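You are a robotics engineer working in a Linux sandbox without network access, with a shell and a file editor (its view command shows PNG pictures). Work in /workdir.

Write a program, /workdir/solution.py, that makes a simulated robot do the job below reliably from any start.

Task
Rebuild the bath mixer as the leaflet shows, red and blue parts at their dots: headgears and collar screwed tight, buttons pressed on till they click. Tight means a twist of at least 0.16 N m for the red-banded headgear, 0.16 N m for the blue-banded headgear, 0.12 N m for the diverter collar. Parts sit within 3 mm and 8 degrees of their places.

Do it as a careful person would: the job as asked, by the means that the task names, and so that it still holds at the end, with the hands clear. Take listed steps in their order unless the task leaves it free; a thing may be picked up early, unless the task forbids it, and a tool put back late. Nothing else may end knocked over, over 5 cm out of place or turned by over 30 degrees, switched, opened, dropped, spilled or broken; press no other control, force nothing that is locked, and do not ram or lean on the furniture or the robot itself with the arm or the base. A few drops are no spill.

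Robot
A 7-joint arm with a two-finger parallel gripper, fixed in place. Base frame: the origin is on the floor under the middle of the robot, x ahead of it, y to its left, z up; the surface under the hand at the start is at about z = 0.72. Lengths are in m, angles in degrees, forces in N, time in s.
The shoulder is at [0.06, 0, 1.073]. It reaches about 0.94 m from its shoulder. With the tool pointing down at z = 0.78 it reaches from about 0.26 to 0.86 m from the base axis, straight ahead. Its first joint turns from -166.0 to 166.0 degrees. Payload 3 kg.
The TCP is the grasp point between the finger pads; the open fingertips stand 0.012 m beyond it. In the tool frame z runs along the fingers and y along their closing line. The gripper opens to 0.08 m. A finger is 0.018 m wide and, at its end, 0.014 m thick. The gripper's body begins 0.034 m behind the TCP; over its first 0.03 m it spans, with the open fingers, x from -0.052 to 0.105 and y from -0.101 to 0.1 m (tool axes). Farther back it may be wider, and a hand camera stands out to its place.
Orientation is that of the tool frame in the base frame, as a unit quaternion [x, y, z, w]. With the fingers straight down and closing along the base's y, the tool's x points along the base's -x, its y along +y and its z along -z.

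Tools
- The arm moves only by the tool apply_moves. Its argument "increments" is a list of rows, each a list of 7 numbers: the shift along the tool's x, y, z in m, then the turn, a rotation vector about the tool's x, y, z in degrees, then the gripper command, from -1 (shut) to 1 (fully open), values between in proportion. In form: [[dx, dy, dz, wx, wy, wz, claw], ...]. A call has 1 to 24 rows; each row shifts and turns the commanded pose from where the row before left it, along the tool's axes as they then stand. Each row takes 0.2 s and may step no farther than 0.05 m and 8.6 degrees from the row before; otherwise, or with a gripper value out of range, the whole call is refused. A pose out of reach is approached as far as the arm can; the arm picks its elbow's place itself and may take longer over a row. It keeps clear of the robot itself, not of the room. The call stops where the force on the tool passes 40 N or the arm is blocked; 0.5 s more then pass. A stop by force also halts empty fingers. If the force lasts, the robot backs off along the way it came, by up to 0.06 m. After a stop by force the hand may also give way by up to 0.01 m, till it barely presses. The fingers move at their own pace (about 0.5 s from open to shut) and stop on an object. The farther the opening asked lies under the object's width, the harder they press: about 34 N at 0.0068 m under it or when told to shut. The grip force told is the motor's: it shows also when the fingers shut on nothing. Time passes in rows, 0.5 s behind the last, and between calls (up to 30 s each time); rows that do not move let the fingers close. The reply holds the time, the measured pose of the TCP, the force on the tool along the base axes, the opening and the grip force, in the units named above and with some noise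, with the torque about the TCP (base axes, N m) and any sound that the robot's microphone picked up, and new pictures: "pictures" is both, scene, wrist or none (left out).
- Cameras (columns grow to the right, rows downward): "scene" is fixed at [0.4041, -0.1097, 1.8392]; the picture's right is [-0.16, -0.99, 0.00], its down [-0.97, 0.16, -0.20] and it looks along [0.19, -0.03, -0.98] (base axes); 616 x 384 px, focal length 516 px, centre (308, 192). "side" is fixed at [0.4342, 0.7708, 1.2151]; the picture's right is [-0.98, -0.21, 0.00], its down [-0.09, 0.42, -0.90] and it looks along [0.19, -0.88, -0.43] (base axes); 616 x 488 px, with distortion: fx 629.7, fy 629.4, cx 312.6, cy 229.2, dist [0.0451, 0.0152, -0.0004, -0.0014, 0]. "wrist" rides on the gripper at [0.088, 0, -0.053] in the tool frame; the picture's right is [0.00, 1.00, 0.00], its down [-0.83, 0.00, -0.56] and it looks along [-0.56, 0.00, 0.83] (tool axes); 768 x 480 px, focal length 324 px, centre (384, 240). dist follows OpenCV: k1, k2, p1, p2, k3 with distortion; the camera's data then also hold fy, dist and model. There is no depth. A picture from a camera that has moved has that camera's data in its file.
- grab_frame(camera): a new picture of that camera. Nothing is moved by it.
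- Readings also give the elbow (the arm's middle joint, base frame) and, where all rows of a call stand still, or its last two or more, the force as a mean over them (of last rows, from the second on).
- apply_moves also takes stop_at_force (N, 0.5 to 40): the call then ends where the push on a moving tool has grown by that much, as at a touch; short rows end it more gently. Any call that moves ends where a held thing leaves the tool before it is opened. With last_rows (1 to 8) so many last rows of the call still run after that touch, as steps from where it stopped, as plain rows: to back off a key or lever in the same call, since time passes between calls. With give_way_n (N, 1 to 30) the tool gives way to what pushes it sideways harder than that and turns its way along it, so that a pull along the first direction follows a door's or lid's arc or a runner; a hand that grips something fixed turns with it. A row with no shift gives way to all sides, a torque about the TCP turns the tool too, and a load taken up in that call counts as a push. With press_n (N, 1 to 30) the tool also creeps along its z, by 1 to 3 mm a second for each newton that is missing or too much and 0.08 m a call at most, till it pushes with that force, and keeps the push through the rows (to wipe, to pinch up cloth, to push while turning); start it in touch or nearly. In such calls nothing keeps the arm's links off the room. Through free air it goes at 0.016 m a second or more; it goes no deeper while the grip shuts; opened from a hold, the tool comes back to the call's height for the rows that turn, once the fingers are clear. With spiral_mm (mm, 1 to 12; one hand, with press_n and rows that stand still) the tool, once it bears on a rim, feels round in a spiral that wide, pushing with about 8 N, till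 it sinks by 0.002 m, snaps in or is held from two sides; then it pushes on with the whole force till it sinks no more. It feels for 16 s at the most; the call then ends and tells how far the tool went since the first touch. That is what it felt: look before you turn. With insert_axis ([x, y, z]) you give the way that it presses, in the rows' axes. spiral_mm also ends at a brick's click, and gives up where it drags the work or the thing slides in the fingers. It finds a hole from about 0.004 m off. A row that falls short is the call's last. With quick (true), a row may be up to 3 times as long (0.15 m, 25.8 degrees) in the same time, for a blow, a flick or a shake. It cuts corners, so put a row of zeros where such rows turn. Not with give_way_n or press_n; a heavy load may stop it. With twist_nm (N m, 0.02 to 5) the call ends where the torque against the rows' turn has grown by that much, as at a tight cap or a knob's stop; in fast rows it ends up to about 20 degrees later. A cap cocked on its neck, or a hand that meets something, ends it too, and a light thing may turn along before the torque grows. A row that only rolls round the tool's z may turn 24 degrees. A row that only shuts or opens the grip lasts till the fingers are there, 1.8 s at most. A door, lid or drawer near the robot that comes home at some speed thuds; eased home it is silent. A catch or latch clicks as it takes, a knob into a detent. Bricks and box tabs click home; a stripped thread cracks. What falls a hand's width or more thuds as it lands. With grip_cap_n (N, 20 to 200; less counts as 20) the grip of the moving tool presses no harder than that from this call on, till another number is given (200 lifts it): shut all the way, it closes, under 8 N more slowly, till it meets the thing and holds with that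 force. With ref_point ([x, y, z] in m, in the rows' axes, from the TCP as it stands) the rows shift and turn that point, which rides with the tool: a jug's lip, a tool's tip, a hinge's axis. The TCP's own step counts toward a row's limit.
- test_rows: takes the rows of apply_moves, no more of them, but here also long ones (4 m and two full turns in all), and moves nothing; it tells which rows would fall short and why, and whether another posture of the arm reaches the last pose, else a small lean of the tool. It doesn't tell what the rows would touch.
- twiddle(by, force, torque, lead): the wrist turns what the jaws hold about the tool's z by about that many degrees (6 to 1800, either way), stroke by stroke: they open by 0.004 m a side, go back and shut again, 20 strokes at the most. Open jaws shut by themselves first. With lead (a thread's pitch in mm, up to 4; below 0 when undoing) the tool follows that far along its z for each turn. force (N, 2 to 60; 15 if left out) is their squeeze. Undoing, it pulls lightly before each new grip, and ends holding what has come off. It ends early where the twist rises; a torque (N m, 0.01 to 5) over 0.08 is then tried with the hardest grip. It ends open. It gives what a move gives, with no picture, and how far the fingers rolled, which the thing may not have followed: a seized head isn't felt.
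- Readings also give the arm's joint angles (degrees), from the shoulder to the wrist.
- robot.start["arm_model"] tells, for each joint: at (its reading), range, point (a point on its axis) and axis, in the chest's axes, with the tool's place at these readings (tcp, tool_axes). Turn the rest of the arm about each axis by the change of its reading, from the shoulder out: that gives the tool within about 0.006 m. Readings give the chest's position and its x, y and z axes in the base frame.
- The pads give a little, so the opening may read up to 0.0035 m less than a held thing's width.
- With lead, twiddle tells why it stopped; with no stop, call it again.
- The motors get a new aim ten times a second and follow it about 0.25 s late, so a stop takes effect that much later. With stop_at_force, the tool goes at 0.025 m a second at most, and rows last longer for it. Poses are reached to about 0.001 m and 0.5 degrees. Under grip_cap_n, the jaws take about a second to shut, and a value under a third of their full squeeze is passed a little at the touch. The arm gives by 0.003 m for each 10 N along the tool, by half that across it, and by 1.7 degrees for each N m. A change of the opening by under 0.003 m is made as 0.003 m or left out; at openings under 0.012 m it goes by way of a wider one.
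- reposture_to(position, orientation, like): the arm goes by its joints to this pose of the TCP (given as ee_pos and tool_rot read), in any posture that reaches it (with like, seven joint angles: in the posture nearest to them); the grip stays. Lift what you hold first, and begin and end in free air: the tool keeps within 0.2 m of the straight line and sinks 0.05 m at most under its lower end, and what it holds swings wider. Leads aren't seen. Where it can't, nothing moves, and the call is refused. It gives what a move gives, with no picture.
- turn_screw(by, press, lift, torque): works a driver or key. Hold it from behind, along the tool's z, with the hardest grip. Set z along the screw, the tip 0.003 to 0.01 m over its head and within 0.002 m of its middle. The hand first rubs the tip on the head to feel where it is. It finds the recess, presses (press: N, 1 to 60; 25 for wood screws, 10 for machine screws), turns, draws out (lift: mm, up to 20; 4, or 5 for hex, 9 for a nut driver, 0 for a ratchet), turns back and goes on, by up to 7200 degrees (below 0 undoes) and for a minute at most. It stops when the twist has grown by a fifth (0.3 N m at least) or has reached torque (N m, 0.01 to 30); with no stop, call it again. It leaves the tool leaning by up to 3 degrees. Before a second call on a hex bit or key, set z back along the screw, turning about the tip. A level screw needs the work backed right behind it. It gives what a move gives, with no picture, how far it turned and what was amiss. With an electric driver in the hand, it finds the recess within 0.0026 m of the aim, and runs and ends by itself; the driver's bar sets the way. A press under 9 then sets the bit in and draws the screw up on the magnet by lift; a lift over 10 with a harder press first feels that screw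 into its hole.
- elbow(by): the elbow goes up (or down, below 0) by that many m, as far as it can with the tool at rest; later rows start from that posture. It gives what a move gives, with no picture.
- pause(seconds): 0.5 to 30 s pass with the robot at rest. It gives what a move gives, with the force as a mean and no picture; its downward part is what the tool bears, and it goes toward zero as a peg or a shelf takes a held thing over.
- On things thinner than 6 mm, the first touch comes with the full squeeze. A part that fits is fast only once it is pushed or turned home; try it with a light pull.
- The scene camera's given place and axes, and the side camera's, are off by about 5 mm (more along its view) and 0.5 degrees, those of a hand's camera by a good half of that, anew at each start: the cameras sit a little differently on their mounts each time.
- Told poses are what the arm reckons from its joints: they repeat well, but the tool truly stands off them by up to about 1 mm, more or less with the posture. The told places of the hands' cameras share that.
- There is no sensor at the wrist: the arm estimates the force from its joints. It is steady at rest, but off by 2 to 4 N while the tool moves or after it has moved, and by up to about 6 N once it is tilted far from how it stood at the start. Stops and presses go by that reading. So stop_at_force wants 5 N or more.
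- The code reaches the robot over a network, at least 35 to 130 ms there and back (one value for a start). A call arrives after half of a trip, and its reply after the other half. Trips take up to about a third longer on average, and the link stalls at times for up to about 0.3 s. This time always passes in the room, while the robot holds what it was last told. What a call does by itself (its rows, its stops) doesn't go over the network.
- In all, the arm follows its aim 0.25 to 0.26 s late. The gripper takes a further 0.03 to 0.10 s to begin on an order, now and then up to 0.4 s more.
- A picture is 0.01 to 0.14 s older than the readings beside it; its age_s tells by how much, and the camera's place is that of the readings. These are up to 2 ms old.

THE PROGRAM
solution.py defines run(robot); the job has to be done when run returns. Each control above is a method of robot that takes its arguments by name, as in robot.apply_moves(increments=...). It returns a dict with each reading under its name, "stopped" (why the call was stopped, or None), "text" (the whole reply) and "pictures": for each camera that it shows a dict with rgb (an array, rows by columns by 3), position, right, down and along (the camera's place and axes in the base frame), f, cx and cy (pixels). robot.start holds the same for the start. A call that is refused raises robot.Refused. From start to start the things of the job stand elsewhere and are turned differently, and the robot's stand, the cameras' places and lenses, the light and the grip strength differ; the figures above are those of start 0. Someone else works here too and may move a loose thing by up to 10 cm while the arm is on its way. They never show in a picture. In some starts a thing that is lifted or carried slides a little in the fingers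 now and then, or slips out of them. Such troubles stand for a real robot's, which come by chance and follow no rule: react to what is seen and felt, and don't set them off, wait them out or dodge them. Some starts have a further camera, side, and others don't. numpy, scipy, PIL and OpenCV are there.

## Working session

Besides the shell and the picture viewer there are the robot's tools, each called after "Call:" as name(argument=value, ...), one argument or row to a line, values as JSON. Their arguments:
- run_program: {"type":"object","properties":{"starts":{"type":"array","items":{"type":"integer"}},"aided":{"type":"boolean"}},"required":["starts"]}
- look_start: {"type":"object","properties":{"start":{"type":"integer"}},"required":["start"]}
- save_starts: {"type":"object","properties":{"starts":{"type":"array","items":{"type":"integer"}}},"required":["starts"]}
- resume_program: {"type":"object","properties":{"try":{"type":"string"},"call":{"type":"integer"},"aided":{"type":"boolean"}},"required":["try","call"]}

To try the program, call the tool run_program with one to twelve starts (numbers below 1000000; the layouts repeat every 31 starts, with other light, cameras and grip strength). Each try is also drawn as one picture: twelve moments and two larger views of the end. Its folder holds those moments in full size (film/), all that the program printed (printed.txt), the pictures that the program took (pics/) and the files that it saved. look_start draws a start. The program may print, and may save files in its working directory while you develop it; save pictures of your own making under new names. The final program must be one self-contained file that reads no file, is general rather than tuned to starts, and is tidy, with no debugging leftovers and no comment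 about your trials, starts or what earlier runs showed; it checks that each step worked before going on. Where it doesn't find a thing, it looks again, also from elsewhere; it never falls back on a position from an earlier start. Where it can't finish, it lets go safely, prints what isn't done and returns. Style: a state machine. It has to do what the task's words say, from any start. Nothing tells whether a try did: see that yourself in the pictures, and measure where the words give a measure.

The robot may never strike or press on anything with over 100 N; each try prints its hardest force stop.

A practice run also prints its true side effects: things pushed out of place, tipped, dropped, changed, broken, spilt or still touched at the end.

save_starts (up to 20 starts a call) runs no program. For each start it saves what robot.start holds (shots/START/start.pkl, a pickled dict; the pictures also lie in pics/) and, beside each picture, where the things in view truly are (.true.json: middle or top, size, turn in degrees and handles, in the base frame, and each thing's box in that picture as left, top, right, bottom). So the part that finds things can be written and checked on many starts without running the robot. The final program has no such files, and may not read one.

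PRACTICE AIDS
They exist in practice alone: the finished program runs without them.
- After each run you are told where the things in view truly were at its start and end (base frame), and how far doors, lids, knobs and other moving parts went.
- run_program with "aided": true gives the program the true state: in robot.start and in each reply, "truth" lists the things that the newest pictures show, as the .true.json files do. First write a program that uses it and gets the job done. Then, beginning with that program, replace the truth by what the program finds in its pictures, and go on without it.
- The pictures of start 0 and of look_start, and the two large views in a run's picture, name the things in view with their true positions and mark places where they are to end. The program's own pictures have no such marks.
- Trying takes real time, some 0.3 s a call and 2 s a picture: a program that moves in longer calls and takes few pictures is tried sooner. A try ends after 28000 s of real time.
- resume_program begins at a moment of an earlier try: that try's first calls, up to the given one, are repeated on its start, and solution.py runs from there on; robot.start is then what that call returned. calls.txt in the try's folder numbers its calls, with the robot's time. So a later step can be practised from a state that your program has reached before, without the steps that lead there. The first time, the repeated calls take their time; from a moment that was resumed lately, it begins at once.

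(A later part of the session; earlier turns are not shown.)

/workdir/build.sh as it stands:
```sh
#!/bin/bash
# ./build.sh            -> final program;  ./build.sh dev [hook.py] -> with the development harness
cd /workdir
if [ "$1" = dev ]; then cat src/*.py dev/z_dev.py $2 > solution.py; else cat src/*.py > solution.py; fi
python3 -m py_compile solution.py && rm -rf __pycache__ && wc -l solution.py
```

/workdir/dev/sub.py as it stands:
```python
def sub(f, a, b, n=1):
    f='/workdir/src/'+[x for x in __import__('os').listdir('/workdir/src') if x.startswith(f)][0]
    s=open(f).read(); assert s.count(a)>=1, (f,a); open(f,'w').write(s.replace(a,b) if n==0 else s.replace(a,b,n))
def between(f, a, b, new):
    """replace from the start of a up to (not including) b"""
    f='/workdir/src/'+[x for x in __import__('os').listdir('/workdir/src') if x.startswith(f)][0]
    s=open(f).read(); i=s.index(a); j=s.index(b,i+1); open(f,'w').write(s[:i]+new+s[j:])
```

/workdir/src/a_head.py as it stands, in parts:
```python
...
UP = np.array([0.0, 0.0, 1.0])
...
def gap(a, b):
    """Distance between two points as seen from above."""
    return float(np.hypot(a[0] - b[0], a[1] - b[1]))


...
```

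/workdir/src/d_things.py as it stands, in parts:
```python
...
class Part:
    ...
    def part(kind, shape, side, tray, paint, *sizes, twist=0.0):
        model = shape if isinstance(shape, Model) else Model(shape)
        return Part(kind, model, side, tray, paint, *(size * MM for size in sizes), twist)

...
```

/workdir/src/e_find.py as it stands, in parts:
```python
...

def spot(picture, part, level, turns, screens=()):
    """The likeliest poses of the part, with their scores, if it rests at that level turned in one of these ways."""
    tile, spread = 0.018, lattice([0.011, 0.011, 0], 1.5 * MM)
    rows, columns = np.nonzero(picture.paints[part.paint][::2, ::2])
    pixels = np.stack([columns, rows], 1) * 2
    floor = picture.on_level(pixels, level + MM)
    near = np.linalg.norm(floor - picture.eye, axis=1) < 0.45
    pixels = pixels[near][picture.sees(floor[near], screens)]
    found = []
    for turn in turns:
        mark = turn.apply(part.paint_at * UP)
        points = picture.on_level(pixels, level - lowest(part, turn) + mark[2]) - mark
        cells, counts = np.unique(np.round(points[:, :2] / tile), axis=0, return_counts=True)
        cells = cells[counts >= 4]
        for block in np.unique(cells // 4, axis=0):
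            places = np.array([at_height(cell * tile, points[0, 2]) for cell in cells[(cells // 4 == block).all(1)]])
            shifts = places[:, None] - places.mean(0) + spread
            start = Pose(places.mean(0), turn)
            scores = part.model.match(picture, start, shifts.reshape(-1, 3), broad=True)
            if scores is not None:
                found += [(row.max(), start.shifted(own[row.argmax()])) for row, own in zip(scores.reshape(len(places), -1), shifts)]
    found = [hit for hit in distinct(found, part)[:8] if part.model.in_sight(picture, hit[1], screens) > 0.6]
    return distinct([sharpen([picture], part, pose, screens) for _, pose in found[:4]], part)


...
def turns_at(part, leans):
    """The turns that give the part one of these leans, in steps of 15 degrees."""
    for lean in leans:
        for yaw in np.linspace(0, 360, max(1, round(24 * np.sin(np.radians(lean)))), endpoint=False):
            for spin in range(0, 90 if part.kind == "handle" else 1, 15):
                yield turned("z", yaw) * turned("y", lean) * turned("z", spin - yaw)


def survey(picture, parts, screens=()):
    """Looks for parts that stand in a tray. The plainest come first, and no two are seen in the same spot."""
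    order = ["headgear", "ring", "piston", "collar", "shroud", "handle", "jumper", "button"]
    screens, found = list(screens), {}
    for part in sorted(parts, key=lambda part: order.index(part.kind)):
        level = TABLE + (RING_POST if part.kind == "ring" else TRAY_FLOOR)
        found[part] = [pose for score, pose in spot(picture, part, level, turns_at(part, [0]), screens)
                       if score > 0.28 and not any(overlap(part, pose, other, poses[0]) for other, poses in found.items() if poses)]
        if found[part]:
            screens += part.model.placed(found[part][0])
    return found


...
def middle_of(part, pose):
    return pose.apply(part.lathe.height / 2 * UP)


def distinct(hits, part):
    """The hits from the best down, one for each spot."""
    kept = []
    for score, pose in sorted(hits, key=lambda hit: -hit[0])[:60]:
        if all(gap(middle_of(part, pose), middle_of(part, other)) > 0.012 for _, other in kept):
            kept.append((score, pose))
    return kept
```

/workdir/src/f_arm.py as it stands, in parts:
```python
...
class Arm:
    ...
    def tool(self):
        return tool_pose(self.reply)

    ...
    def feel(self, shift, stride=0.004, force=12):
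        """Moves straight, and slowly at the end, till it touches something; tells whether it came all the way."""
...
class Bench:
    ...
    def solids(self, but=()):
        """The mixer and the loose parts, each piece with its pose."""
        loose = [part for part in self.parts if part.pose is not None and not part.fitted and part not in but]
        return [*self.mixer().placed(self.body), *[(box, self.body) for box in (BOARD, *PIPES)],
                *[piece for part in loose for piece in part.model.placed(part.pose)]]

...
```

```bash
cd /workdir && sed -n 1,270p src/g_job.py
```

```text
# ---------------------------------------------------------------- the job

class State(Enum):
    FIND_BODY = auto()
    MEASURE_BODY = auto()
    NEXT_PART = auto()
    SURVEY = auto()
    SEARCH = auto()
    MEASURE = auto()
    PULL_TRAY = auto()
    PICK = auto()
    PUT_DOWN = auto()
    CARRY = auto()
    INSERT = auto()
    PRESS = auto()
    SCREW = auto()
    TIGHTEN = auto()
    UNSCREW = auto()
    CHECK = auto()
    GIVE_UP = auto()
    RETURN_TRAYS = auto()
    PARK = auto()
    DONE = auto()


PATIENCE = 20
AFTER_PATIENCE = {State.GIVE_UP: State.RETURN_TRAYS, State.RETURN_TRAYS: State.PARK, State.PARK: State.DONE}
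AFTER_BLOCK = {State.PULL_TRAY: State.SURVEY, State.PICK: State.SEARCH, State.PUT_DOWN: State.SEARCH,
               State.INSERT: State.CHECK, State.SCREW: State.TIGHTEN}
OVERVIEW = 0.92
CLEAR = 0.805


class Job:
    """The state machine: each state is a method that returns the next state."""

    def __init__(self, robot):
        self.arm = Arm(robot)
        self.bench = Bench()
        self.calibrated = False
        self.visits = Counter()     # how often each state has run for the part in work
        self.part = None            # the part in work
        self.leads = []             # the poses where it may be
        self.lookouts = []          # the places and wrist angles from which it is yet to be sought
        self.misses = []            # the grips that have failed on it
        self.goal = None            # where it is to sit, as seen from close by
        self.fast = False           # whether it has been felt to be tight or heard to click

    def run(self):
        state = State.FIND_BODY
        while state is not State.DONE:
            self.visits[state] += 1
            state = self.step(state) if self.visits[state] <= PATIENCE else AFTER_PATIENCE.get(state, State.GIVE_UP)
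        missing = [part.name for part in self.bench.parts if not part.fitted]
        print("Not done: " + ", ".join(missing) + "." if missing else "The mixer is rebuilt.")

    def step(self, state):
        arm = self.arm
        try:
            try:
                return getattr(self, state.name.lower())()
            except (Blocked, arm.robot.Refused):
                print(f"A move was stopped in {state.name}.")
                if arm.held is None:
                    arm.grip(max(arm.opening, arm.width + 0.008))
                arm.feel(0.03 * UP, force=20)
                return AFTER_BLOCK.get(state, state) if arm.held is None else state
        except Dropped:
            print(f"The {self.part.name} slipped out of the fingers.")
            arm.held, self.part.strayed = None, True
            arm.grip(self.part.width + 2 * PLAY)
            self.seek_from(arm.tool.place)
            return State.CHECK if gap(arm.tool.place, self.bench.seat(self.part).place) < 0.02 else State.SEARCH

    # ------------------------------------------------------------ getting about

    def hang(self, tool):
        """How far the hand, or what it holds, reaches down below the TCP."""
        low = underside(tool, HAND + finger_boxes(self.arm.opening))
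        if self.arm.held is not None:
            pose = tool.times(self.arm.held)
            low = min(low, pose.place[2] + lowest(self.part, pose.turn))
        return tool.place[2] - low

    def has_room(self, tools):
        cloud, boxes = self.bench.obstacles(tools[0].place), HAND + finger_boxes(self.arm.opening)
        return all(clearance(tool, boxes, cloud) > 0.01 for tool in tools)

    def travel(self, goal):
        """Goes to the goal by way of a height where neither the hand nor what it holds meets anything."""
        arm = self.arm
        if arm.held is None and gap(arm.aim.place, goal.place) < 0.01 and arm.aim.place[2] > CLEAR:
            if self.has_room(path(arm.aim, goal, 0.02)):
                return arm.move(goal)
        level = max(self.bench.top + max(self.hang(arm.aim), self.hang(goal)) + 0.012, goal.place[2])
        arm.rise(level)
        arm.move(goal.at(level))
        if level > goal.place[2] + MM:
            arm.move(goal, 0.02)

    def look_from(self, place, yaw):
        self.travel(pointing_down(within_reach(place), yaw))
        return self.arm.look()

    def look_round(self, place, z, angles=(-85, 85)):
        """Pictures of a place from several sides, from as near, as low and as far apart as leaves the hand room."""
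        place, outward = within_reach(at_height(place, z)), azimuth(place)
        for back, share, lift in product((0, 0.05, 0.1, 0.2), (1, 0.7, 0.45, 0.2), np.arange(0, 0.07, 0.01)):
            views = [pointing_down(place + lift * UP - back * heading(outward), outward + share * angle) for angle in angles]
            if self.has_room([views[0], *path(views[0], views[-1], 1)]):
                break
        if wrist_angle(self.arm.aim) > 0:
            views.reverse()
        self.travel(views[0])
        pictures = [self.arm.look()]
        for view in views[1:]:
            self.arm.roll(wrist_angle(view) - wrist_angle(self.arm.aim))
            pictures.append(self.arm.look())
        return pictures

    def reach_for(self, tool, opening):
        """Opens the hand above that pose and feels its way down to it; tells whether it got there untouched."""
        arm, near = self.arm, tool.shifted(-0.03 * tool.axis)
        arm.opening = opening
        self.travel(near.at(max(near.place[2], CLEAR + 0.005)))
        if not all(arm.feel(goal.place - arm.aim.place) for goal in (near, tool)):
            return False
        arm.settle(tool)
        return True

    def let_go(self, opening):
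        """Opens the hand and draws it back along the fingers."""
        self.arm.held = None
        self.arm.grip(opening)
        self.arm.withdraw(-0.03 * self.arm.aim.axis)

    # ------------------------------------------------------------ the body

    def find_body(self):
        for radius, angle in ((0.5, 0), (0.42, 30), (0.6, -30)):
            for direction in (20, -15, 55, -50, 90):
                picture = self.look_from(SHOULDER + radius * heading(direction) + 1.0 * UP, direction + angle)
                for self.bench.body in body_candidates(picture):
                    return State.MEASURE_BODY
        return State.GIVE_UP

    def measure_body(self):
        """Measures the body from all round. The first time, this also tells how the camera sits on the hand."""
        body = self.bench.body
        pictures = [self.look_from(body.apply([-0.03, 0, 0.25]), body.yaw)]
        body = min(body_candidates(pictures[0]), key=lambda seen: gap(seen.place, body.place), default=None)
        if body is None:
            return State.FIND_BODY
        self.bench.body = body
        if self.calibrated:
            pictures += self.look_round(body.place, OVERVIEW, (-50, 50))
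            body = refine(pictures, self.bench.mixer(), body.at(TABLE), [0.005, 0.005, MM, 0, 0, 2], reaches=(4, 3, 2, 1.5))
        else:
            pictures += self.look_round(body.place, TABLE + 0.14, (-80, -30, 30, 80))
            for side in (1, -1):
                pictures += self.look_round(body.apply([0, side * TAP_PITCH, 0]), TABLE + 0.13, (-60, 60))
            self.arm.mount, body = calibrate(pictures, body)
        if self.bench.mixer().score(pictures, body) < (0.35 if self.calibrated else 0.55):
            return State.MEASURE_BODY
        self.bench.body, self.calibrated = body, True
        return State.NEXT_PART if self.arm.held is None else State.CARRY

    # ------------------------------------------------------------ finding the next part

    def next_part(self):
        self.part = next((part for part in self.bench.parts if not part.fitted), None)
        if self.part is None:
            return State.RETURN_TRAYS
        self.visits, self.misses = Counter(), []
        self.seek_from(self.bench.tray(self.part.tray).place)
        return State.SURVEY

    def seek_from(self, place):
        """Plans where a search is to look: round that place first, then ever farther off, then all again askew."""
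        grid = [self.bench.body.apply([x, y, 0]) for x in (-0.05, -0.24) for y in (0, 0.2, -0.2, 0.4, -0.4)]
        grid.sort(key=lambda other: gap(other, place))
        self.lookouts = [(place, angle) for angle in (0, 80, -80)] + [(other, angle) for angle in (0, 60) for other in grid]

    def look_at_tray(self, side):
        """A picture of the whole tray, which also updates the tray's pose; None if there is no such picture."""
        tray = self.bench.tray(side)
        for height, angle in ((0, 0), (0, 0), (0.05, 0), (0.1, 25), (0.1, -25)):
            picture = self.look_from(at_height(tray.apply([-0.035, 0, 0]), OVERVIEW + height), tray.yaw + angle)
            seen, whole = min(trays_in(picture), key=lambda each: gap(each[0].place, tray.place), default=(tray, False))
            if gap(seen.place, tray.place) < 0.2:
                tray = seen if whole else Pose(seen.place, tray.turn)
                if whole:
                    self.bench.trays[side] = tray
                    self.bench.homes.setdefault(side, tray)
                    return picture
        return None

    def survey(self):
        """Looks over the part's tray, and notes where each of its parts stands now."""
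        self.arm.opening = WIDE
        picture = self.look_at_tray(self.part.tray)
        if picture is None:
            return State.SEARCH
        loose = [part for part in self.bench.parts if part.tray == self.part.tray and not part.fitted]
        found = survey(picture, loose, self.bench.screens(picture.tool.place, loose))
        for part, poses in found.items():
            part.pose = poses[0] if poses else part.pose
        self.leads = found[self.part][:2]
        return State.MEASURE

    def search(self):
        """Looks for a part that has strayed and may rest in any way, on the table, in a tray or on the board."""
        part, bench = self.part, self.bench
        self.arm.opening, part.pose, part.strayed = WIDE, None, True
        while self.lookouts:
            place, angle = self.lookouts.pop(0)
            picture = self.look_round(place, OVERVIEW - 0.03, [angle])[0]
            hits = [(score, pose) for level in (TABLE + TRAY_FLOOR / 2, TABLE + BOARD.high[2])
                    for score, pose in spot(picture, part, level, turns_at(part, part.leans), bench.solids())
                    if score > 0.2 and abs(bench.floor(pose.place) - level) < 0.005]
            self.leads = [pose for _, pose in distinct(hits, part)[:2]]
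            if self.leads:
                return State.MEASURE
        return State.GIVE_UP

    def measure(self):
        """Takes a close look from two sides at the best lead."""
        if not self.leads:
            return State.SEARCH
        part, bench = self.part, self.bench
        lead = part.pose = self.leads.pop(0)
        middle = middle_of(part, lead)
        if gap(middle, SHOULDER) > REACH and bench.tray_under(middle) is not None:
            return State.PULL_TRAY
        self.arm.opening = WIDE
        pictures = self.look_round(middle, max(TABLE + 0.1, middle[2] + part.lathe.height / 2 + 0.035))
        screens = bench.screens(middle, [part])
        score, pose = pin_down(pictures, part, lead, screens)
        if part.strayed or self.misses or score < 0.45:
            score, pose = any_way_up(pictures, part, middle, screens)
        if score < 0.36:
            part.pose = None
            return State.MEASURE
        part.pose = pose
        self.seek_from(middle_of(part, pose))
        return State.PICK

    # ------------------------------------------------------------ the trays

    def drag_tray(self, side, shift):
        """Slides a tray over the table by its near wall."""
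        tray, boxes = self.bench.trays[side], HAND + finger_boxes(0.022)
        places = [tray.apply([0.0015 - TRAY_SIZE[0] / 2, y, 0.021]) for y in (0, 0.02, -0.02, 0.04, -0.04)]
        cloud = np.vstack([pose.apply(solid.cloud) for solid, pose in self.bench.solids()])
        tool = max((pointing_down(place, tray.yaw + angle) for place in places for angle in (90, -90)),
                   key=lambda tool: merit(tool, boxes, cloud, 90 * side))
        if self.reach_for(tool, 0.022):
            self.arm.grip(0)
            if 0.001 < self.arm.width < 0.006:
                self.arm.feel(shift, 0.005, force=20)
                self.bench.shift_tray(side, at_height(self.arm.tool.place - tool.place, 0))
        self.let_go(0.022)

    def pull_tray(self):
        """Pulls the tray along its own length till its parts are within reach."""
        part, bench = self.part, self.bench
        side = bench.tray_under(middle_of(part, part.pose))
        way = -heading(bench.trays[side].yaw - 2 * side)
```

```bash
cd /workdir && sed -n 270,520p src/g_job.py; cat dev/z_dev.py; cat dev/h_drop.py; cat dev/lib.py dev/falls.py dev/ev_search.py
```

```text
        way = -heading(bench.trays[side].yaw - 2 * side)
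        places = [middle_of(other, other.pose) for other in bench.parts_in(side)]
        length = 0.02
        while max(gap(place + length * way, SHOULDER) for place in places) > REACH - 0.008 and length < 0.15:
            length += 0.005
        self.drag_tray(side, length * way)
        self.leads = [part.pose]
        return State.MEASURE if part.strayed else State.SURVEY

    def return_trays(self):
        """Pushes each tray back till it is seen where it stood."""
        self.arm.opening = WIDE
        for side, home in self.bench.homes.items():
            if self.look_at_tray(side) and gap(self.bench.trays[side].place, home.place) > 0.012:
                self.drag_tray(side, home.place - self.bench.trays[side].place)
                return State.RETURN_TRAYS
        return State.PARK

    # ------------------------------------------------------------ picking and carrying

    def best_grip(self):
        """The grip that leaves the hand most room and is unlike those that have failed; None if there is no room."""
        part, bench = self.part, self.bench
        middle = middle_of(part, part.pose)
        cloud = bench.obstacles(middle, [part])

        def worth(grip):
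            failures = sum(gap(miss.place, grip.tool.place) < 0.004 and abs(miss.matrix[:, 1] @ grip.tool.matrix[:, 1]) > 0.85
                           for miss in self.misses)
            return merit(grip.tool, HAND + finger_boxes(grip.opening) + finger_boxes(grip.width), cloud) - grip.cost - 0.012 * failures

        grip = max(grips(part, bench.floor(middle)), key=worth, default=None)
        return grip if grip and clearance(grip.tool, HAND, cloud) > 0 else None

    def pick(self):
        """Feels its way round the part, looks whether it is still there, grips it and lifts it free."""
        part, arm, grip = self.part, self.arm, self.best_grip()
        if grip is None:
            return State.SEARCH
        screens = self.bench.screens(part.pose.place, [part])
        if self.reach_for(grip.tool, grip.opening):
            score, _ = best_shift([arm.look()], part.model, part.pose, lattice([0.0015, 0.0015, 0], 0.5 * MM), screens)
            if score > 0.22:
                arm.grip(0)
                picture = arm.look()
                held = picture.tool.inverse().times(part.pose)
                square = held.lean > 172
                if abs(arm.width - grip.width) < 0.003 or (not square and arm.width > 0.7 * grip.width):
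                    arm.held = gripped(picture, part, held, screens) if square else held
                    if arm.feel(0.025 * UP, force=15):
                        part.pose = None
                        return State.CARRY if square else State.PUT_DOWN
        self.misses.append(grip.tool)
        self.let_go(grip.opening)
        return State.SEARCH if part.strayed else State.SURVEY

    def put_down(self):
        """Sets the part down on the bare table, as upright as the hand can turn it, to be taken anew."""
        part, arm = self.part, self.arm
        _, tool = min(placings(part, arm.held, self.bench.bare_spot(part)), key=first)
        self.travel(tool.shifted(0.05 * UP))
        arm.feel(tool.place - arm.aim.place, 0.002, force=9)
        arm.ease_off()
        pose, part.strayed = arm.tool.times(arm.held), True
        self.leads = [pose]
        self.seek_from(pose.place)
        self.let_go(arm.width + 2 * PLAY)
        return State.MEASURE

    def holds_well(self, picture):
        """Looks how the part sits in the fingers now; tells whether that is clear."""
        if self.arm.width < 0.3 * self.part.width:
            raise Dropped
        score, self.arm.held = watch(picture, self.part, self.arm.held)
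        return score > 0.12

    def carry(self):
        """Brings the part over its seat, and looks at both from there."""
        part, arm, bench = self.part, self.arm, self.bench
        seat, boxes = bench.seat(part), HAND + finger_boxes(part.width + 2 * PLAY)
        cloud = bench.obstacles(seat.place, [part])
        tool = max(tool_poses(part, seat.shifted(0.003 * UP), arm.held),
                   key=lambda tool: merit(tool, boxes, cloud, 40 if part.twist else 0))
        spin = tool.times(arm.held).turn
        self.travel(Pose(at_height(seat.place, bench.top + 0.012), spin).times(arm.held.inverse()))
        picture = arm.look()
        if not self.holds_well(picture):
            return State.PUT_DOWN
        screens = part.model.placed(picture.tool.times(arm.held)) + [(box, bench.body) for box in PIPES]
        body = refine([picture], bench.mixer(), bench.body, [MM, MM, 0, 0, 0, 0.5], screens)
        if bench.mixer().score([picture], body, screens) < 0.25 or gap(body.place, bench.body.place) > 0.003:
            return State.MEASURE_BODY
        self.goal = Pose(body.apply([0, part.side * TAP_PITCH, part.seat]), spin)
        return State.INSERT

    # ------------------------------------------------------------ fitting

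    def foot(self):
        """The height of the held part's foot over the body's."""
        return self.arm.tool.apply(self.arm.held.place)[2] - self.bench.body.place[2]

    def holding_at(self, foot):
        """The tool's pose that has the held part on its goal's axis, with its foot at that height."""
        return self.goal.at(self.bench.body.place[2] + foot).times(self.arm.held.inverse())

    def line_up(self, stack, hover):
        """Brings the part close above what it goes on, and onto its axis; tells whether it sits well in the fingers."""
        arm, body = self.arm, self.bench.body
        arm.feel(self.holding_at(hover).place - arm.aim.place)
        picture = arm.look()
        if not self.holds_well(picture):
            return False
        axis = refine([picture], stack, Pose(at_height(self.goal.place, body.place[2]), body.turn),
                      [0.7 * MM, 0.7 * MM, 0, 0, 0, 0], self.part.model.placed(picture.tool.times(arm.held)), (2, 1.5))
        self.goal = Pose(at_height(axis.place, self.goal.place[2]), self.goal.turn)
        arm.settle(self.holding_at(hover))
        return True

    def enter(self, depth, spread):
        """Lowers the part; where it catches, it tries so far to each side. Tells whether it went in."""
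        arm, lined_up = self.arm, self.arm.aim
        for offset in [ZERO, ZERO] + [spread * heading(angle) for angle in (0, 180, 60, 240, 120, 300)]:
            arm.follow(path(arm.aim, lined_up.shifted(offset).at(arm.aim.place[2]), MM))
            arm.feel((depth - self.foot()) * UP, 0.002)
            arm.ease_off()
            if self.foot() < max(self.part.entered, depth + 1.7 * MM):
                return True
            arm.withdraw(0.004 * UP)
        return False

    def push_in(self, depth):
        """Pushes the piston's seals down the bore. The arm gives under the load, so it goes on by what is left."""
        for _ in range(8):
            left = self.foot() - depth
            if left < MM or not self.arm.feel(-left * UP, 0.0015, force=30) or self.arm.reply["wrist_force"][2] > 30:
                break
        self.arm.ease_off()

    def insert(self):
        """Puts the part into its place. If that fails twice, it is put down and taken anew."""
        part, arm = self.part, self.arm
        stack, again = self.bench.stack(part.side), self.visits[State.INSERT] % 2 == 0
        hover = max(pose.place[2] + lathe.height for lathe, pose in stack.pieces) + 0.005
        if not self.line_up(stack, hover):
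            return State.PUT_DOWN
        arm.clicked = self.fast = False
        depth = max(part.depth, FLANGE + FINGERTIPS - arm.held.place[2])
        if not self.enter(depth, (1.6 if again else 0.8) * MM):
            arm.feel((hover - self.foot()) * UP)
            return State.PUT_DOWN if again else State.CARRY
        if part.twist:
            arm.held = None
            return State.SCREW
        if part.kind == "piston":
            self.push_in(depth)
        self.let_go(part.width + 2 * PLAY)
        self.fast = arm.clicked
        return State.PRESS if part.kind in ("piston", "button") and not self.fast else State.CHECK

    def press(self):
        """Presses the piston or a button home with the shut fingertips."""
        arm = self.arm
        touch = self.goal.place[2] + self.part.lathe.height + FINGERTIPS
        above = pointing_down(at_height(self.goal.place, touch + 0.022), arm.aim.yaw)
        arm.move(above, 0.01)
        arm.grip(0)
        arm.feel(-0.014 * UP, 0.003, force=33) and arm.feel(-0.025 * UP, 0.0012, force=33)
        arm.withdraw(above.place - arm.aim.place)
        self.fast = arm.clicked
        return State.CHECK

    def take_at(self, foot, tips, wrist):
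        """Lets go of the screwed part, turns the wrist to that angle and takes the part again."""
        arm = self.arm
        arm.grip(2 * self.part.lathe.radius + 0.008)
        arm.roll(wrist - wrist_angle(arm.aim))
        place = at_height(self.goal.place, self.bench.body.place[2] + foot + tips + FINGERTIPS)
        arm.settle(pointing_down(place, arm.tool.yaw))
        arm.grip(0)

    def screw(self):
        """Runs the part down its thread to just short of its seat."""
        for foot in self.part.seat + THREAD * np.linspace(1, 0.2, 5):
            self.take_at(foot, self.part.tips, 100)
            self.arm.roll(-200)
        return State.TIGHTEN

    def tighten(self):
        """Turns on slowly, a headgear by its hexagon, till the twist has stopped two strokes in a row."""
        part, arm = self.part, self.arm
        stops = 0
        for _ in range(22):
            wrist = wrist_angle(arm.aim)
            self.take_at(part.seat, 0.016 if part.kind == "headgear" else part.tips, wrist + 120 * (wrist < -30))
            free = arm.follow([arm.aim.spun(angle) for angle in np.linspace(0, 24 if stops else 60, 25)[1:]], twist_nm=part.twist)
            stops = 0 if free else stops + 1
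            if stops == 2:
                break
        self.fast = stops == 2
        self.let_go(2 * part.lathe.radius + 0.008)
        return State.CHECK

    def unscrew(self):
        """Undoes a part that has not run down its thread, so that it can be started again."""
        part = self.part
        for foot in part.seat + THREAD * np.linspace(0.5, 1, 6):
            self.take_at(foot, part.tips, -100)
            self.arm.roll(200)
        self.let_go(2 * part.lathe.radius + 0.008)
        self.leads = [part.pose]
        return State.MEASURE

    def check(self):
        """Looks from two sides whether the part sits in its place, and chooses the remedy if it doesn't."""
        part, bench = self.part, self.bench
        self.arm.opening, part.pose = WIDE, bench.seat(part)
        pictures = self.look_round(part.pose.place, part.pose.place[2] + part.lathe.height + 0.035)
        bench.body = refine(pictures, bench.mixer(), bench.body, [MM, MM, 0, 0, 0, 0.3], part.model.placed(part.pose))
        seat = bench.seat(part)
        score, part.pose = on_stack(pictures, part, seat, bench.screens(seat.place, [part]))
        if score < 0.3:
            self.seek_from(seat.place)
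            return State.SEARCH
        on_axis = gap(part.pose.place, seat.place) < 0.0028 and part.pose.lean < 7
        square = part.kind != "handle" or abs(wrap(part.pose.yaw - seat.yaw, 90)) < 6
        seated = on_axis and square and part.pose.place[2] < seat.place[2] + 0.002
        if seated and (self.fast or not (part.twist or part.kind == "button")):
            part.fitted = True
            print(f"The {part.name} is fitted.")
            return State.NEXT_PART
        part.strayed, self.goal = True, seat
        if part.twist:
            return State.TIGHTEN if seated else State.UNSCREW
        return State.PRESS if on_axis and part.kind in ("piston", "button") else State.PICK

    # ------------------------------------------------------------ the end

    def give_up(self):
        if self.arm.held is not None:
            self.put_down()
        return State.RETURN_TRAYS

    def park(self):
        self.arm.rise(OVERVIEW + 0.03)
        return State.DONE


def run(robot):
    Job(robot).run()


# ================================================================ development harness (not in the final program)
import pickle as _pickle, time as _time, traceback as _tb
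np.set_printoptions(suppress=True, precision=1, linewidth=200)
_LOG, _OUT, _JOB = [], [], []
def _say(*a): _OUT.append(' '.join(str(x) for x in a))
def _mm(v): return np.round(np.asarray(v) * 1000, 1)
def _wrap(owner, name, after):
    old = getattr(owner, name) if not isinstance(owner, dict) else owner[name]
    def new(*a, **k):
        r = old(*a, **k); after(r, *a, **k); return r
    if isinstance(owner, dict): owner[name] = new
    else: setattr(owner, name, new)
def _truth(key, near):
    c = [t for t in _JOB[0].truth if key in t['name']]
    return min(c, key=lambda t: gap(t['centre'], near)) if c else None
def _vs(part, pose):
    t = _truth(part.kind, pose.place)
    return '' if t is None else f"err {_mm(middle_of(part, pose) - t['centre'])} tilt {t['tilt']} yaw {t['yaw']}"
def _look(pic, arm):
    j = _JOB[0]; j.truth = arm.reply.get('truth', [])
    shot = arm.reply['pictures']['wrist']
    _LOG.append(dict(tag=f"{len(_LOG)}_{j.state}_{j.part.name if j.part else ''}", pic=dict(shot, rgb=cv2.imencode('.png', np.asarray(shot['rgb']))[1]), mount=arm.mount.copy(),
                     last={k: v for k, v in arm.reply.items() if k != 'pictures'}, held=None if j.arm.held is None else (j.arm.held.place, j.arm.held.turn.as_quat()),
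                     body=None if j.bench.body is None else (j.bench.body.place, j.bench.body.yaw),
                     trays={k: (t.place, t.yaw) for k, t in j.bench.trays.items()},
                     parts=[(p.fitted, None if p.pose is None else (p.pose.place, p.pose.turn.as_quat())) for p in j.bench.parts]))
_wrap(Arm, 'look', _look)
def _follow(r, arm, poses, **k):
    l = arm.reply
    if l['stopped'] or l.get('heard'):
        j = _JOB[0]
        _say('    stop', str(l['stopped'])[8:42], l.get('heard') or '', 'F', l['wrist_force'], 'T', l['torque'][2], f'wrist {wrist_angle(arm.tool):.0f} w', _mm(arm.width), 'z', l['ee_pos'][2], '' if j.arm.held is None else f'foot {_mm(j.foot())}')
_wrap(Arm, 'follow', _follow)
_DEPTH = [0]
def _fit(name):
    old = globals()[name]
    def new(pics, part, *a):
        _DEPTH[0] += 1; r = old(pics, part, *a); _DEPTH[0] -= 1
        if not _DEPTH[0]: _say('    ' + name[:3], f'#{len(_LOG) - 1} {r[0]:.2f}', 'z', _mm(r[1].place[2] - TABLE), f'lean {r[1].lean:.1f} yaw {wrap(r[1].yaw - _JOB[0].bench.body.yaw, 90):.1f}', _vs(part, r[1]))
        return r
    globals()[name] = new
for _n in ('pin_down', 'any_way_up', 'on_stack'): _fit(_n)
_wrap(Job, 'best_grip', lambda r, j: _say('    grip', None if r is None else f'wrist {wrist_angle(r.tool):.0f} tilt {180 - r.tool.lean:.0f} open {r.opening * 1000:.0f} cost {r.cost * 1000:.1f} room {1000 * clearance(r.tool, HAND + finger_boxes(r.opening), j.bench.obstacles(r.tool.place, [j.part])):.1f}'))
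_wrap(globals(), 'watch', lambda r, pic, part, held: _say('    held', f'#{len(_LOG) - 1} {r[0]:.2f}', _mm(r[1].place), f'lean {180 - r[1].lean:.1f} w', _mm(_JOB[0].arm.width), _vs(part, pic.tool.times(r[1]))))
_wrap(Job, 'take_at', lambda r, j, *a, **k: _say('    take', f'wrist {wrist_angle(j.arm.tool):.0f} w', _mm(j.arm.width), 'F', j.arm.reply['wrist_force']))
_wrap(Arm, 'settle', lambda r, arm, goal: _SET.append(goal.place - arm.tool.place))
_SET = []
_step = Job.step
def _stepped(j, state):
    j.state = state.name
    _say(state.name, j.part.name if j.part else '', 't', j.arm.reply['time_s'])
    r = _step(j, state)
    j.trail.append(state.name)
    if state is State.PICK and j.arm.held is not None: _say('    gripped', _mm(j.arm.held.place), 'w', _mm(j.arm.width), 'g', j.arm.reply['grip_force'])
    if state in (State.SEARCH, State.SURVEY): _say('    leads', f'#{len(_LOG) - 1}', [_vs(j.part, p) + f' lean {p.lean:.0f}' for p in j.leads])
    if state is State.PUT_DOWN: _say('    down', f'tilt {180 - j.arm.tool.lean:.0f} lean {j.leads[0].lean:.0f}' if j.leads else '', j.arm.reply['text'].split('joint angles: ')[1].split(']')[0])
    if state is State.MEASURE_BODY: _say('    body', _mm(j.bench.body.place), round(j.bench.body.yaw, 1), 'mount', _mm(j.arm.mount))
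    if state in (State.CARRY, State.INSERT) and j.goal is not None: _say('    goal-seat', _mm(j.goal.place - j.bench.seat(j.part).place), 'F', j.arm.reply['wrist_force'])
    return r
Job.step = _stepped
import builtins as _b
def print(*a): _say('>>>', *a)
def run(robot):
    j = Job(robot); j.truth, j.state, j.trail = [], '', []; _JOB[:] = [j]; t0 = _time.time()
    try:
        _HOOK(j); j.run()
    except Exception:
        _say(_tb.format_exc()); _b.print(_tb.format_exc()[-900:])
    _say('settle rms', _mm(np.sqrt(np.mean(np.square(_SET), 0))) if _SET else '', '|', _OUT[-1][-200:])
    open('trace.txt', 'w').write('\n'.join(_OUT) + '\n'); _pickle.dump(_LOG, open('log.pkl', 'wb'))
    _b.print(_OUT[-1][-200:], f"t={j.arm.reply['time_s']} real={_time.time() - t0:.0f} cpu={_time.process_time():.0f}", ' '.join(f'{k}:{n}' for k, n in Counter(j.trail).items() if n != 14 and k not in ('FIND_BODY', 'NEXT_PART', 'PARK')))
def _HOOK(j): pass
def _HOOK(j):
    rng = np.random.default_rng(int(abs(j.arm.reply['ee_pos'][0]) * 1e5))
    def run():
        arm = j.arm; s = State.FIND_BODY
        while s is not State.NEXT_PART: s = j.step(s)
        for part in j.bench.parts:
            j.part = part; s = State.SURVEY
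            try:
                for _ in range(8):
                    s = j.step(s)
                    if s in (State.CARRY, State.GIVE_UP): break
                if s is not State.CARRY: part.tray = 9; continue
                start = arm.aim; far = rng.random() < 0.3
                try:
                    if far:
                        arm.rise(TABLE + 0.105 + 0.04 * rng.random() + j.held.place[2])
                        arm.move(arm.aim.shifted(at_height(j.bench.seat(part).place - arm.aim.place, 0) * rng.random() * 0.9))
                    else:
                        arm.move(arm.aim.shifted(0.04 * rng.random() * UP))
                    arm.opening = arm.width + 0.005
                    arm.follow([arm.aim.shifted(k * 0.006 * UP) for k in (1, 2, 3, 4)])
                except Dropped: pass
                where = arm.tool.place; j.held = None
                j.state = 'FELL'; arm.opening = WIDE
                _say('drop', part.name, 'far' if far else 'low', _mm(where - start.place))
                j.look_from(at_height(where - 0.035 * heading(azimuth(where)), OVERVIEW), azimuth(where))
                t = _truth(part.kind, where)
                if t is None or gap(t['centre'], where) > 0.25:
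                    j.look_from(at_height(where, 1.0), azimuth(where) + 30); t = _truth(part.kind, where)
                _say('  fell', None if t is None else (t['name'], _mm(np.array(t['centre']) - at_height(where, TABLE)), t['tilt']))
                if t is not None and t['centre'][2] > 0.7:
                    j.state = 'CLOSE'; j.look_round(np.array(t['centre']), t['centre'][2] + 0.09)
                part.tray = 9; part.pose = None
            except Blocked:
                _say('blocked'); j.held = None; arm.grip(WIDE); arm.withdraw(0.05 * UP); part.tray = 9
    j.run = run
import glob, pickle, sys, os, fnmatch, time
sys.path.insert(0, '/workdir/dev')
from mont import mont
for _f in sorted(glob.glob('/workdir/src/*.py')): exec(compile(open(_f).read(), _f, 'exec'))
np.set_printoptions(suppress=True, precision=4, linewidth=200)
RUNS = sorted(os.path.basename(os.path.dirname(p)) for p in glob.glob('/workdir/runs/01[56]_*/log.pkl'))
def log(run):
    return {e['tag']: e for e in pickle.load(open(f'/workdir/runs/{run}/log.pkl', 'rb'))}
def pic(e, mount=np.zeros(6)):
    return Picture(dict(e['last'], pictures={'wrist': e['pic']}), mount)
def true(e, key, near=None):
    c = [t for t in e['last']['truth'] if key in t['name']]
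    near = e['last']['ee_pos'] if near is None else near
    return min(c, key=lambda t: gap(t['centre'], near)) if c else None
def zoom(v, centre, size=0.035, out=400, pts=(), text=''):
    centre = np.array(centre); uv = v.project(centre); h = size * v.focal / ((centre - v.eye) @ v.axes[:, 2]); k = out / 2 / h
    M = np.array([[-k, 0, out / 2 + k * uv[0]], [0, -k, out / 2 + k * uv[1]]])
    im = cv2.warpAffine(np.ascontiguousarray(v.rgb[:, :, ::-1]), M, (out, out), flags=cv2.INTER_CUBIC)
    for P, col in pts:
        if len(P):
            for x in v.project(P) @ M[:, :2].T + M[:, 2]: cv2.circle(im, tuple(int(round(t * 8)) for t in x), 9, col, -1, cv2.LINE_AA, 3)
    cv2.putText(im, text, (3, out - 6), 0, 0.5, (0, 255, 255), 1)
    return im
def newlog(run):
    L = pickle.load(open(f'/workdir/runs/{run}/log.pkl', 'rb'))
    for e in L: e['run'] = run
    return L
def npic(e):
    p = e['pic']
    if p['rgb'].ndim < 3: p = dict(p, rgb=cv2.imdecode(p['rgb'], cv2.IMREAD_COLOR))
    return Picture(dict(e['last'], pictures={'wrist': p}), e['mount'])
def P(t): return Pose(t[0], Rotation.from_quat(t[1]) if np.size(t[1]) == 4 else turned('z', t[1]))
def bench_of(e):
    b = Bench(); b.body = P(e['body']); b.trays = {k: P(t) for k, t in e['trays'].items()}
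    for p, (f, t) in zip(b.parts, e['parts']): p.fitted, p.pose = f, (None if t is None else P(t))
    return b
def part_of(e, b): return next(p for p in b.parts if e['tag'].endswith(p.name))
from lib import *
def falls():
    """(run, part, bench, wide entry, close entries, truth) for each injected drop"""
    for run in sorted(os.path.basename(os.path.dirname(p)) for p in glob.glob('/workdir/runs/026_*/log.pkl')):
        L=newlog(run)
        for i,e in enumerate(L):
            if '_CLOSE_' in e['tag'] and '_FELL_' in L[i-1]['tag']:
                b=bench_of(e); p=part_of(e,b); t=true(e,p.kind)
                if t is not None: yield run,p,b,L[i-1],L[i:i+2],t
from falls import *
from multiprocessing import Pool
F=[f for f in falls() if f[5]['tilt']>5 or gap(f[5]['centre'],f[3]['last']['ee_pos'])>0.05 or hash(f[0]+f[1].name)%5==0]
def one(i):
    run,part,bench,w,c,t=F[i]; picture=npic(w); t0=time.process_time(); part.pose=None
    hits=[(score,pose) for level in (TABLE+TRAY_FLOOR/2,TABLE+BOARD.high[2]) for score,pose in spot(picture,part,level,turns_at(part,part.leans),bench.solids()) if abs(bench.floor(pose.place)-level)<0.005]
    return part.kind,t['tilt'],' '.join('%.2f/%.0f/%.0f'%(s,p.lean,1000*np.linalg.norm(middle_of(part,p)-t['centre'])) for s,p in distinct(hits,part)[:3]),time.process_time()-t0,run[4:]
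if __name__=='__main__':
    for r in sorted(Pool(2).map(one,range(len(F)))): print('%s %d: %s  %.0fs %s'%r)
```

```bash
cd /workdir && ./py - <<'EOF'
from sub import *
sub('e','''def spot(picture, part, level, turns, screens=()):
    """The likeliest poses of the part, with their scores, if it rests at that level turned in one of these ways."""''',
'''def spot(picture, part, level, turns, screens, radius):
    """The likeliest poses of the part within a radius of the hand, if it rests at that level in one of these turns."""''')
sub('e','''    near = np.linalg.norm(floor - picture.eye, axis=1) < 0.45
''','''    near = np.hypot(*(floor - picture.tool.place)[:, :2].T) < radius
''')
sub('e','''turns_at(part, [0]), screens)
''','''turns_at(part, [0]), screens, 0.3)
''')
sub('g','''turns_at(part, part.leans), bench.solids())
''','''turns_at(part, part.leans), bench.solids(), 0.15)
''')
EOF
sed -i 's/bench.solids()) if abs/bench.solids(),0.15) if abs/' dev/ev_search.py
sed -i "s/1000\*np.linalg.norm(middle_of(part,p)-t\['centre'\])) for s,p in distinct(hits,part)\[:3\])/1000*np.linalg.norm(middle_of(part,p)-t['centre'])) for s,p in distinct(hits,part)[:3])+' @%.0f'%(1000*gap(t['centre'],picture.tool.place))/" dev/ev_search.py
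time ./py dev/ev_search.py
```

```text
button 0: 0.92/0/2 0.78/0/86 @34  1s start3
button 81: 0.64/180/109 0.53/0/84 0.36/0/34 @40  1s start25
button 90: 0.55/0/3 0.42/0/93 0.18/90/12 @35  1s start7
button 180: 0.62/0/7 0.43/0/153 0.31/90/8 @132  1s start25
button 180: 0.91/180/3 0.70/180/51 0.38/0/134 @35  1s start21
collar 0: 0.63/0/2 0.36/90/114 0.31/90/143 @34  2s start21
collar 0: 0.67/0/2 0.32/90/135 0.28/90/35 @36  2s start7
handle 140: 0.27/0/13 0.22/0/19 0.21/0/85 @43  2s start25
handle 170: 0.58/0/4 0.28/0/33 0.17/0/68 @81  1s start8
headgear 0: 0.74/0/3 0.06/103/25 @35  2s start1
headgear 26: 0.30/103/21 0.18/0/2 @71  1s start3
headgear 85: 0.36/103/7 -0.02/103/13 @24  2s start8
headgear 103: 0.47/103/2 -0.20/103/17 -0.21/103/18 @71  2s start7
headgear 113: 0.46/103/9 0.06/103/20 -0.11/103/13 @79  1s start22
jumper 0: 0.61/0/2 0.30/103/100 @34  1s start25
jumper 0: 0.62/0/2 0.22/103/58 0.14/103/99 @35  1s start8
jumper 0: 0.66/0/2 0.46/103/137 0.23/103/115 @35  2s start3
jumper 103: 0.27/0/75 0.18/103/73 0.15/103/6 @42  1s start7
jumper 103: 0.52/103/3 0.30/103/81 0.10/103/40 @45  1s start21
jumper 155: 0.19/103/12 0.07/103/54 @53  1s start16
piston 0: 0.65/0/2 -0.03/95/22 -0.16/95/36 @36  2s start7
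piston 95: 0.39/95/2 0.17/0/29 -0.03/95/13 @5  2s start25
piston 95: 0.52/95/2 0.13/95/14 -0.15/95/18 @52  2s start3
piston 95: 0.54/95/2 0.00/0/66 -0.16/95/25 @30  2s start22
piston 95: 0.57/95/4 0.03/0/31 -0.10/95/54 @134  2s start1
ring 0: 0.85/0/3 -0.04/0/64 -0.06/0/82 @61  0s start8
ring 0: 0.94/0/11 0.06/0/118 -0.04/0/165 @34  0s start16
ring 0: 0.94/0/11 0.12/0/100 0.09/0/108 @35  0s start7
ring 0: 0.95/0/11 0.13/0/124 -0.01/0/126 @34  0s start22
ring 168: 0.88/0/6 0.14/0/97 0.05/0/124 @49  0s start3
ring 180: 0.93/0/2 -0.01/0/109 -0.05/0/131 @53  0s start22
shroud 0: 0.51/130/8 0.49/130/8 0.39/180/14 @36  4s start8
shroud 0: 0.55/90/77 0.47/130/7 0.46/130/12 @36  5s start22
shroud 0: 0.59/90/70 0.51/90/38 0.40/130/9 @34  5s start16
shroud 86: 0.57/130/58 0.51/90/45 0.42/90/177 @38  6s start25
shroud 128: 0.71/130/2 0.42/130/106 0.30/130/28 @87  6s start3
shroud 131: 0.44/130/7 0.42/130/89 0.38/130/16 @133  4s start1
shroud 131: 0.78/130/2 0.60/130/12 0.52/180/16 @77  5s start21
shroud 180: 0.84/180/2 0.72/130/17 0.66/130/55 @73  5s start25
real	0m45.796s
user	1m21.356s
sys	0m0.995s
```

```bash
cd /workdir && ./py - <<'EOF'
from sub import *
sub('g','''            self.leads = [pose for _, pose in distinct(hits, part)[:2]]
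''','''            hits = [(score - 2 * gap(middle_of(part, pose), place), pose) for score, pose in hits]
            self.leads = [pose for _, pose in distinct(hits, part)[:2]]
''')
sub('g','''        arm.feel(-0.014 * UP, 0.003, force=33) and arm.feel(-0.025 * UP, 0.0012, force=33)
''','''        if arm.feel(-0.014 * UP, 0.003, force=33):
            arm.feel(-0.025 * UP, 0.0012, force=33)
''')
EOF
./build.sh dev && echo ok
```

```text
1639 solution.py
ok
```

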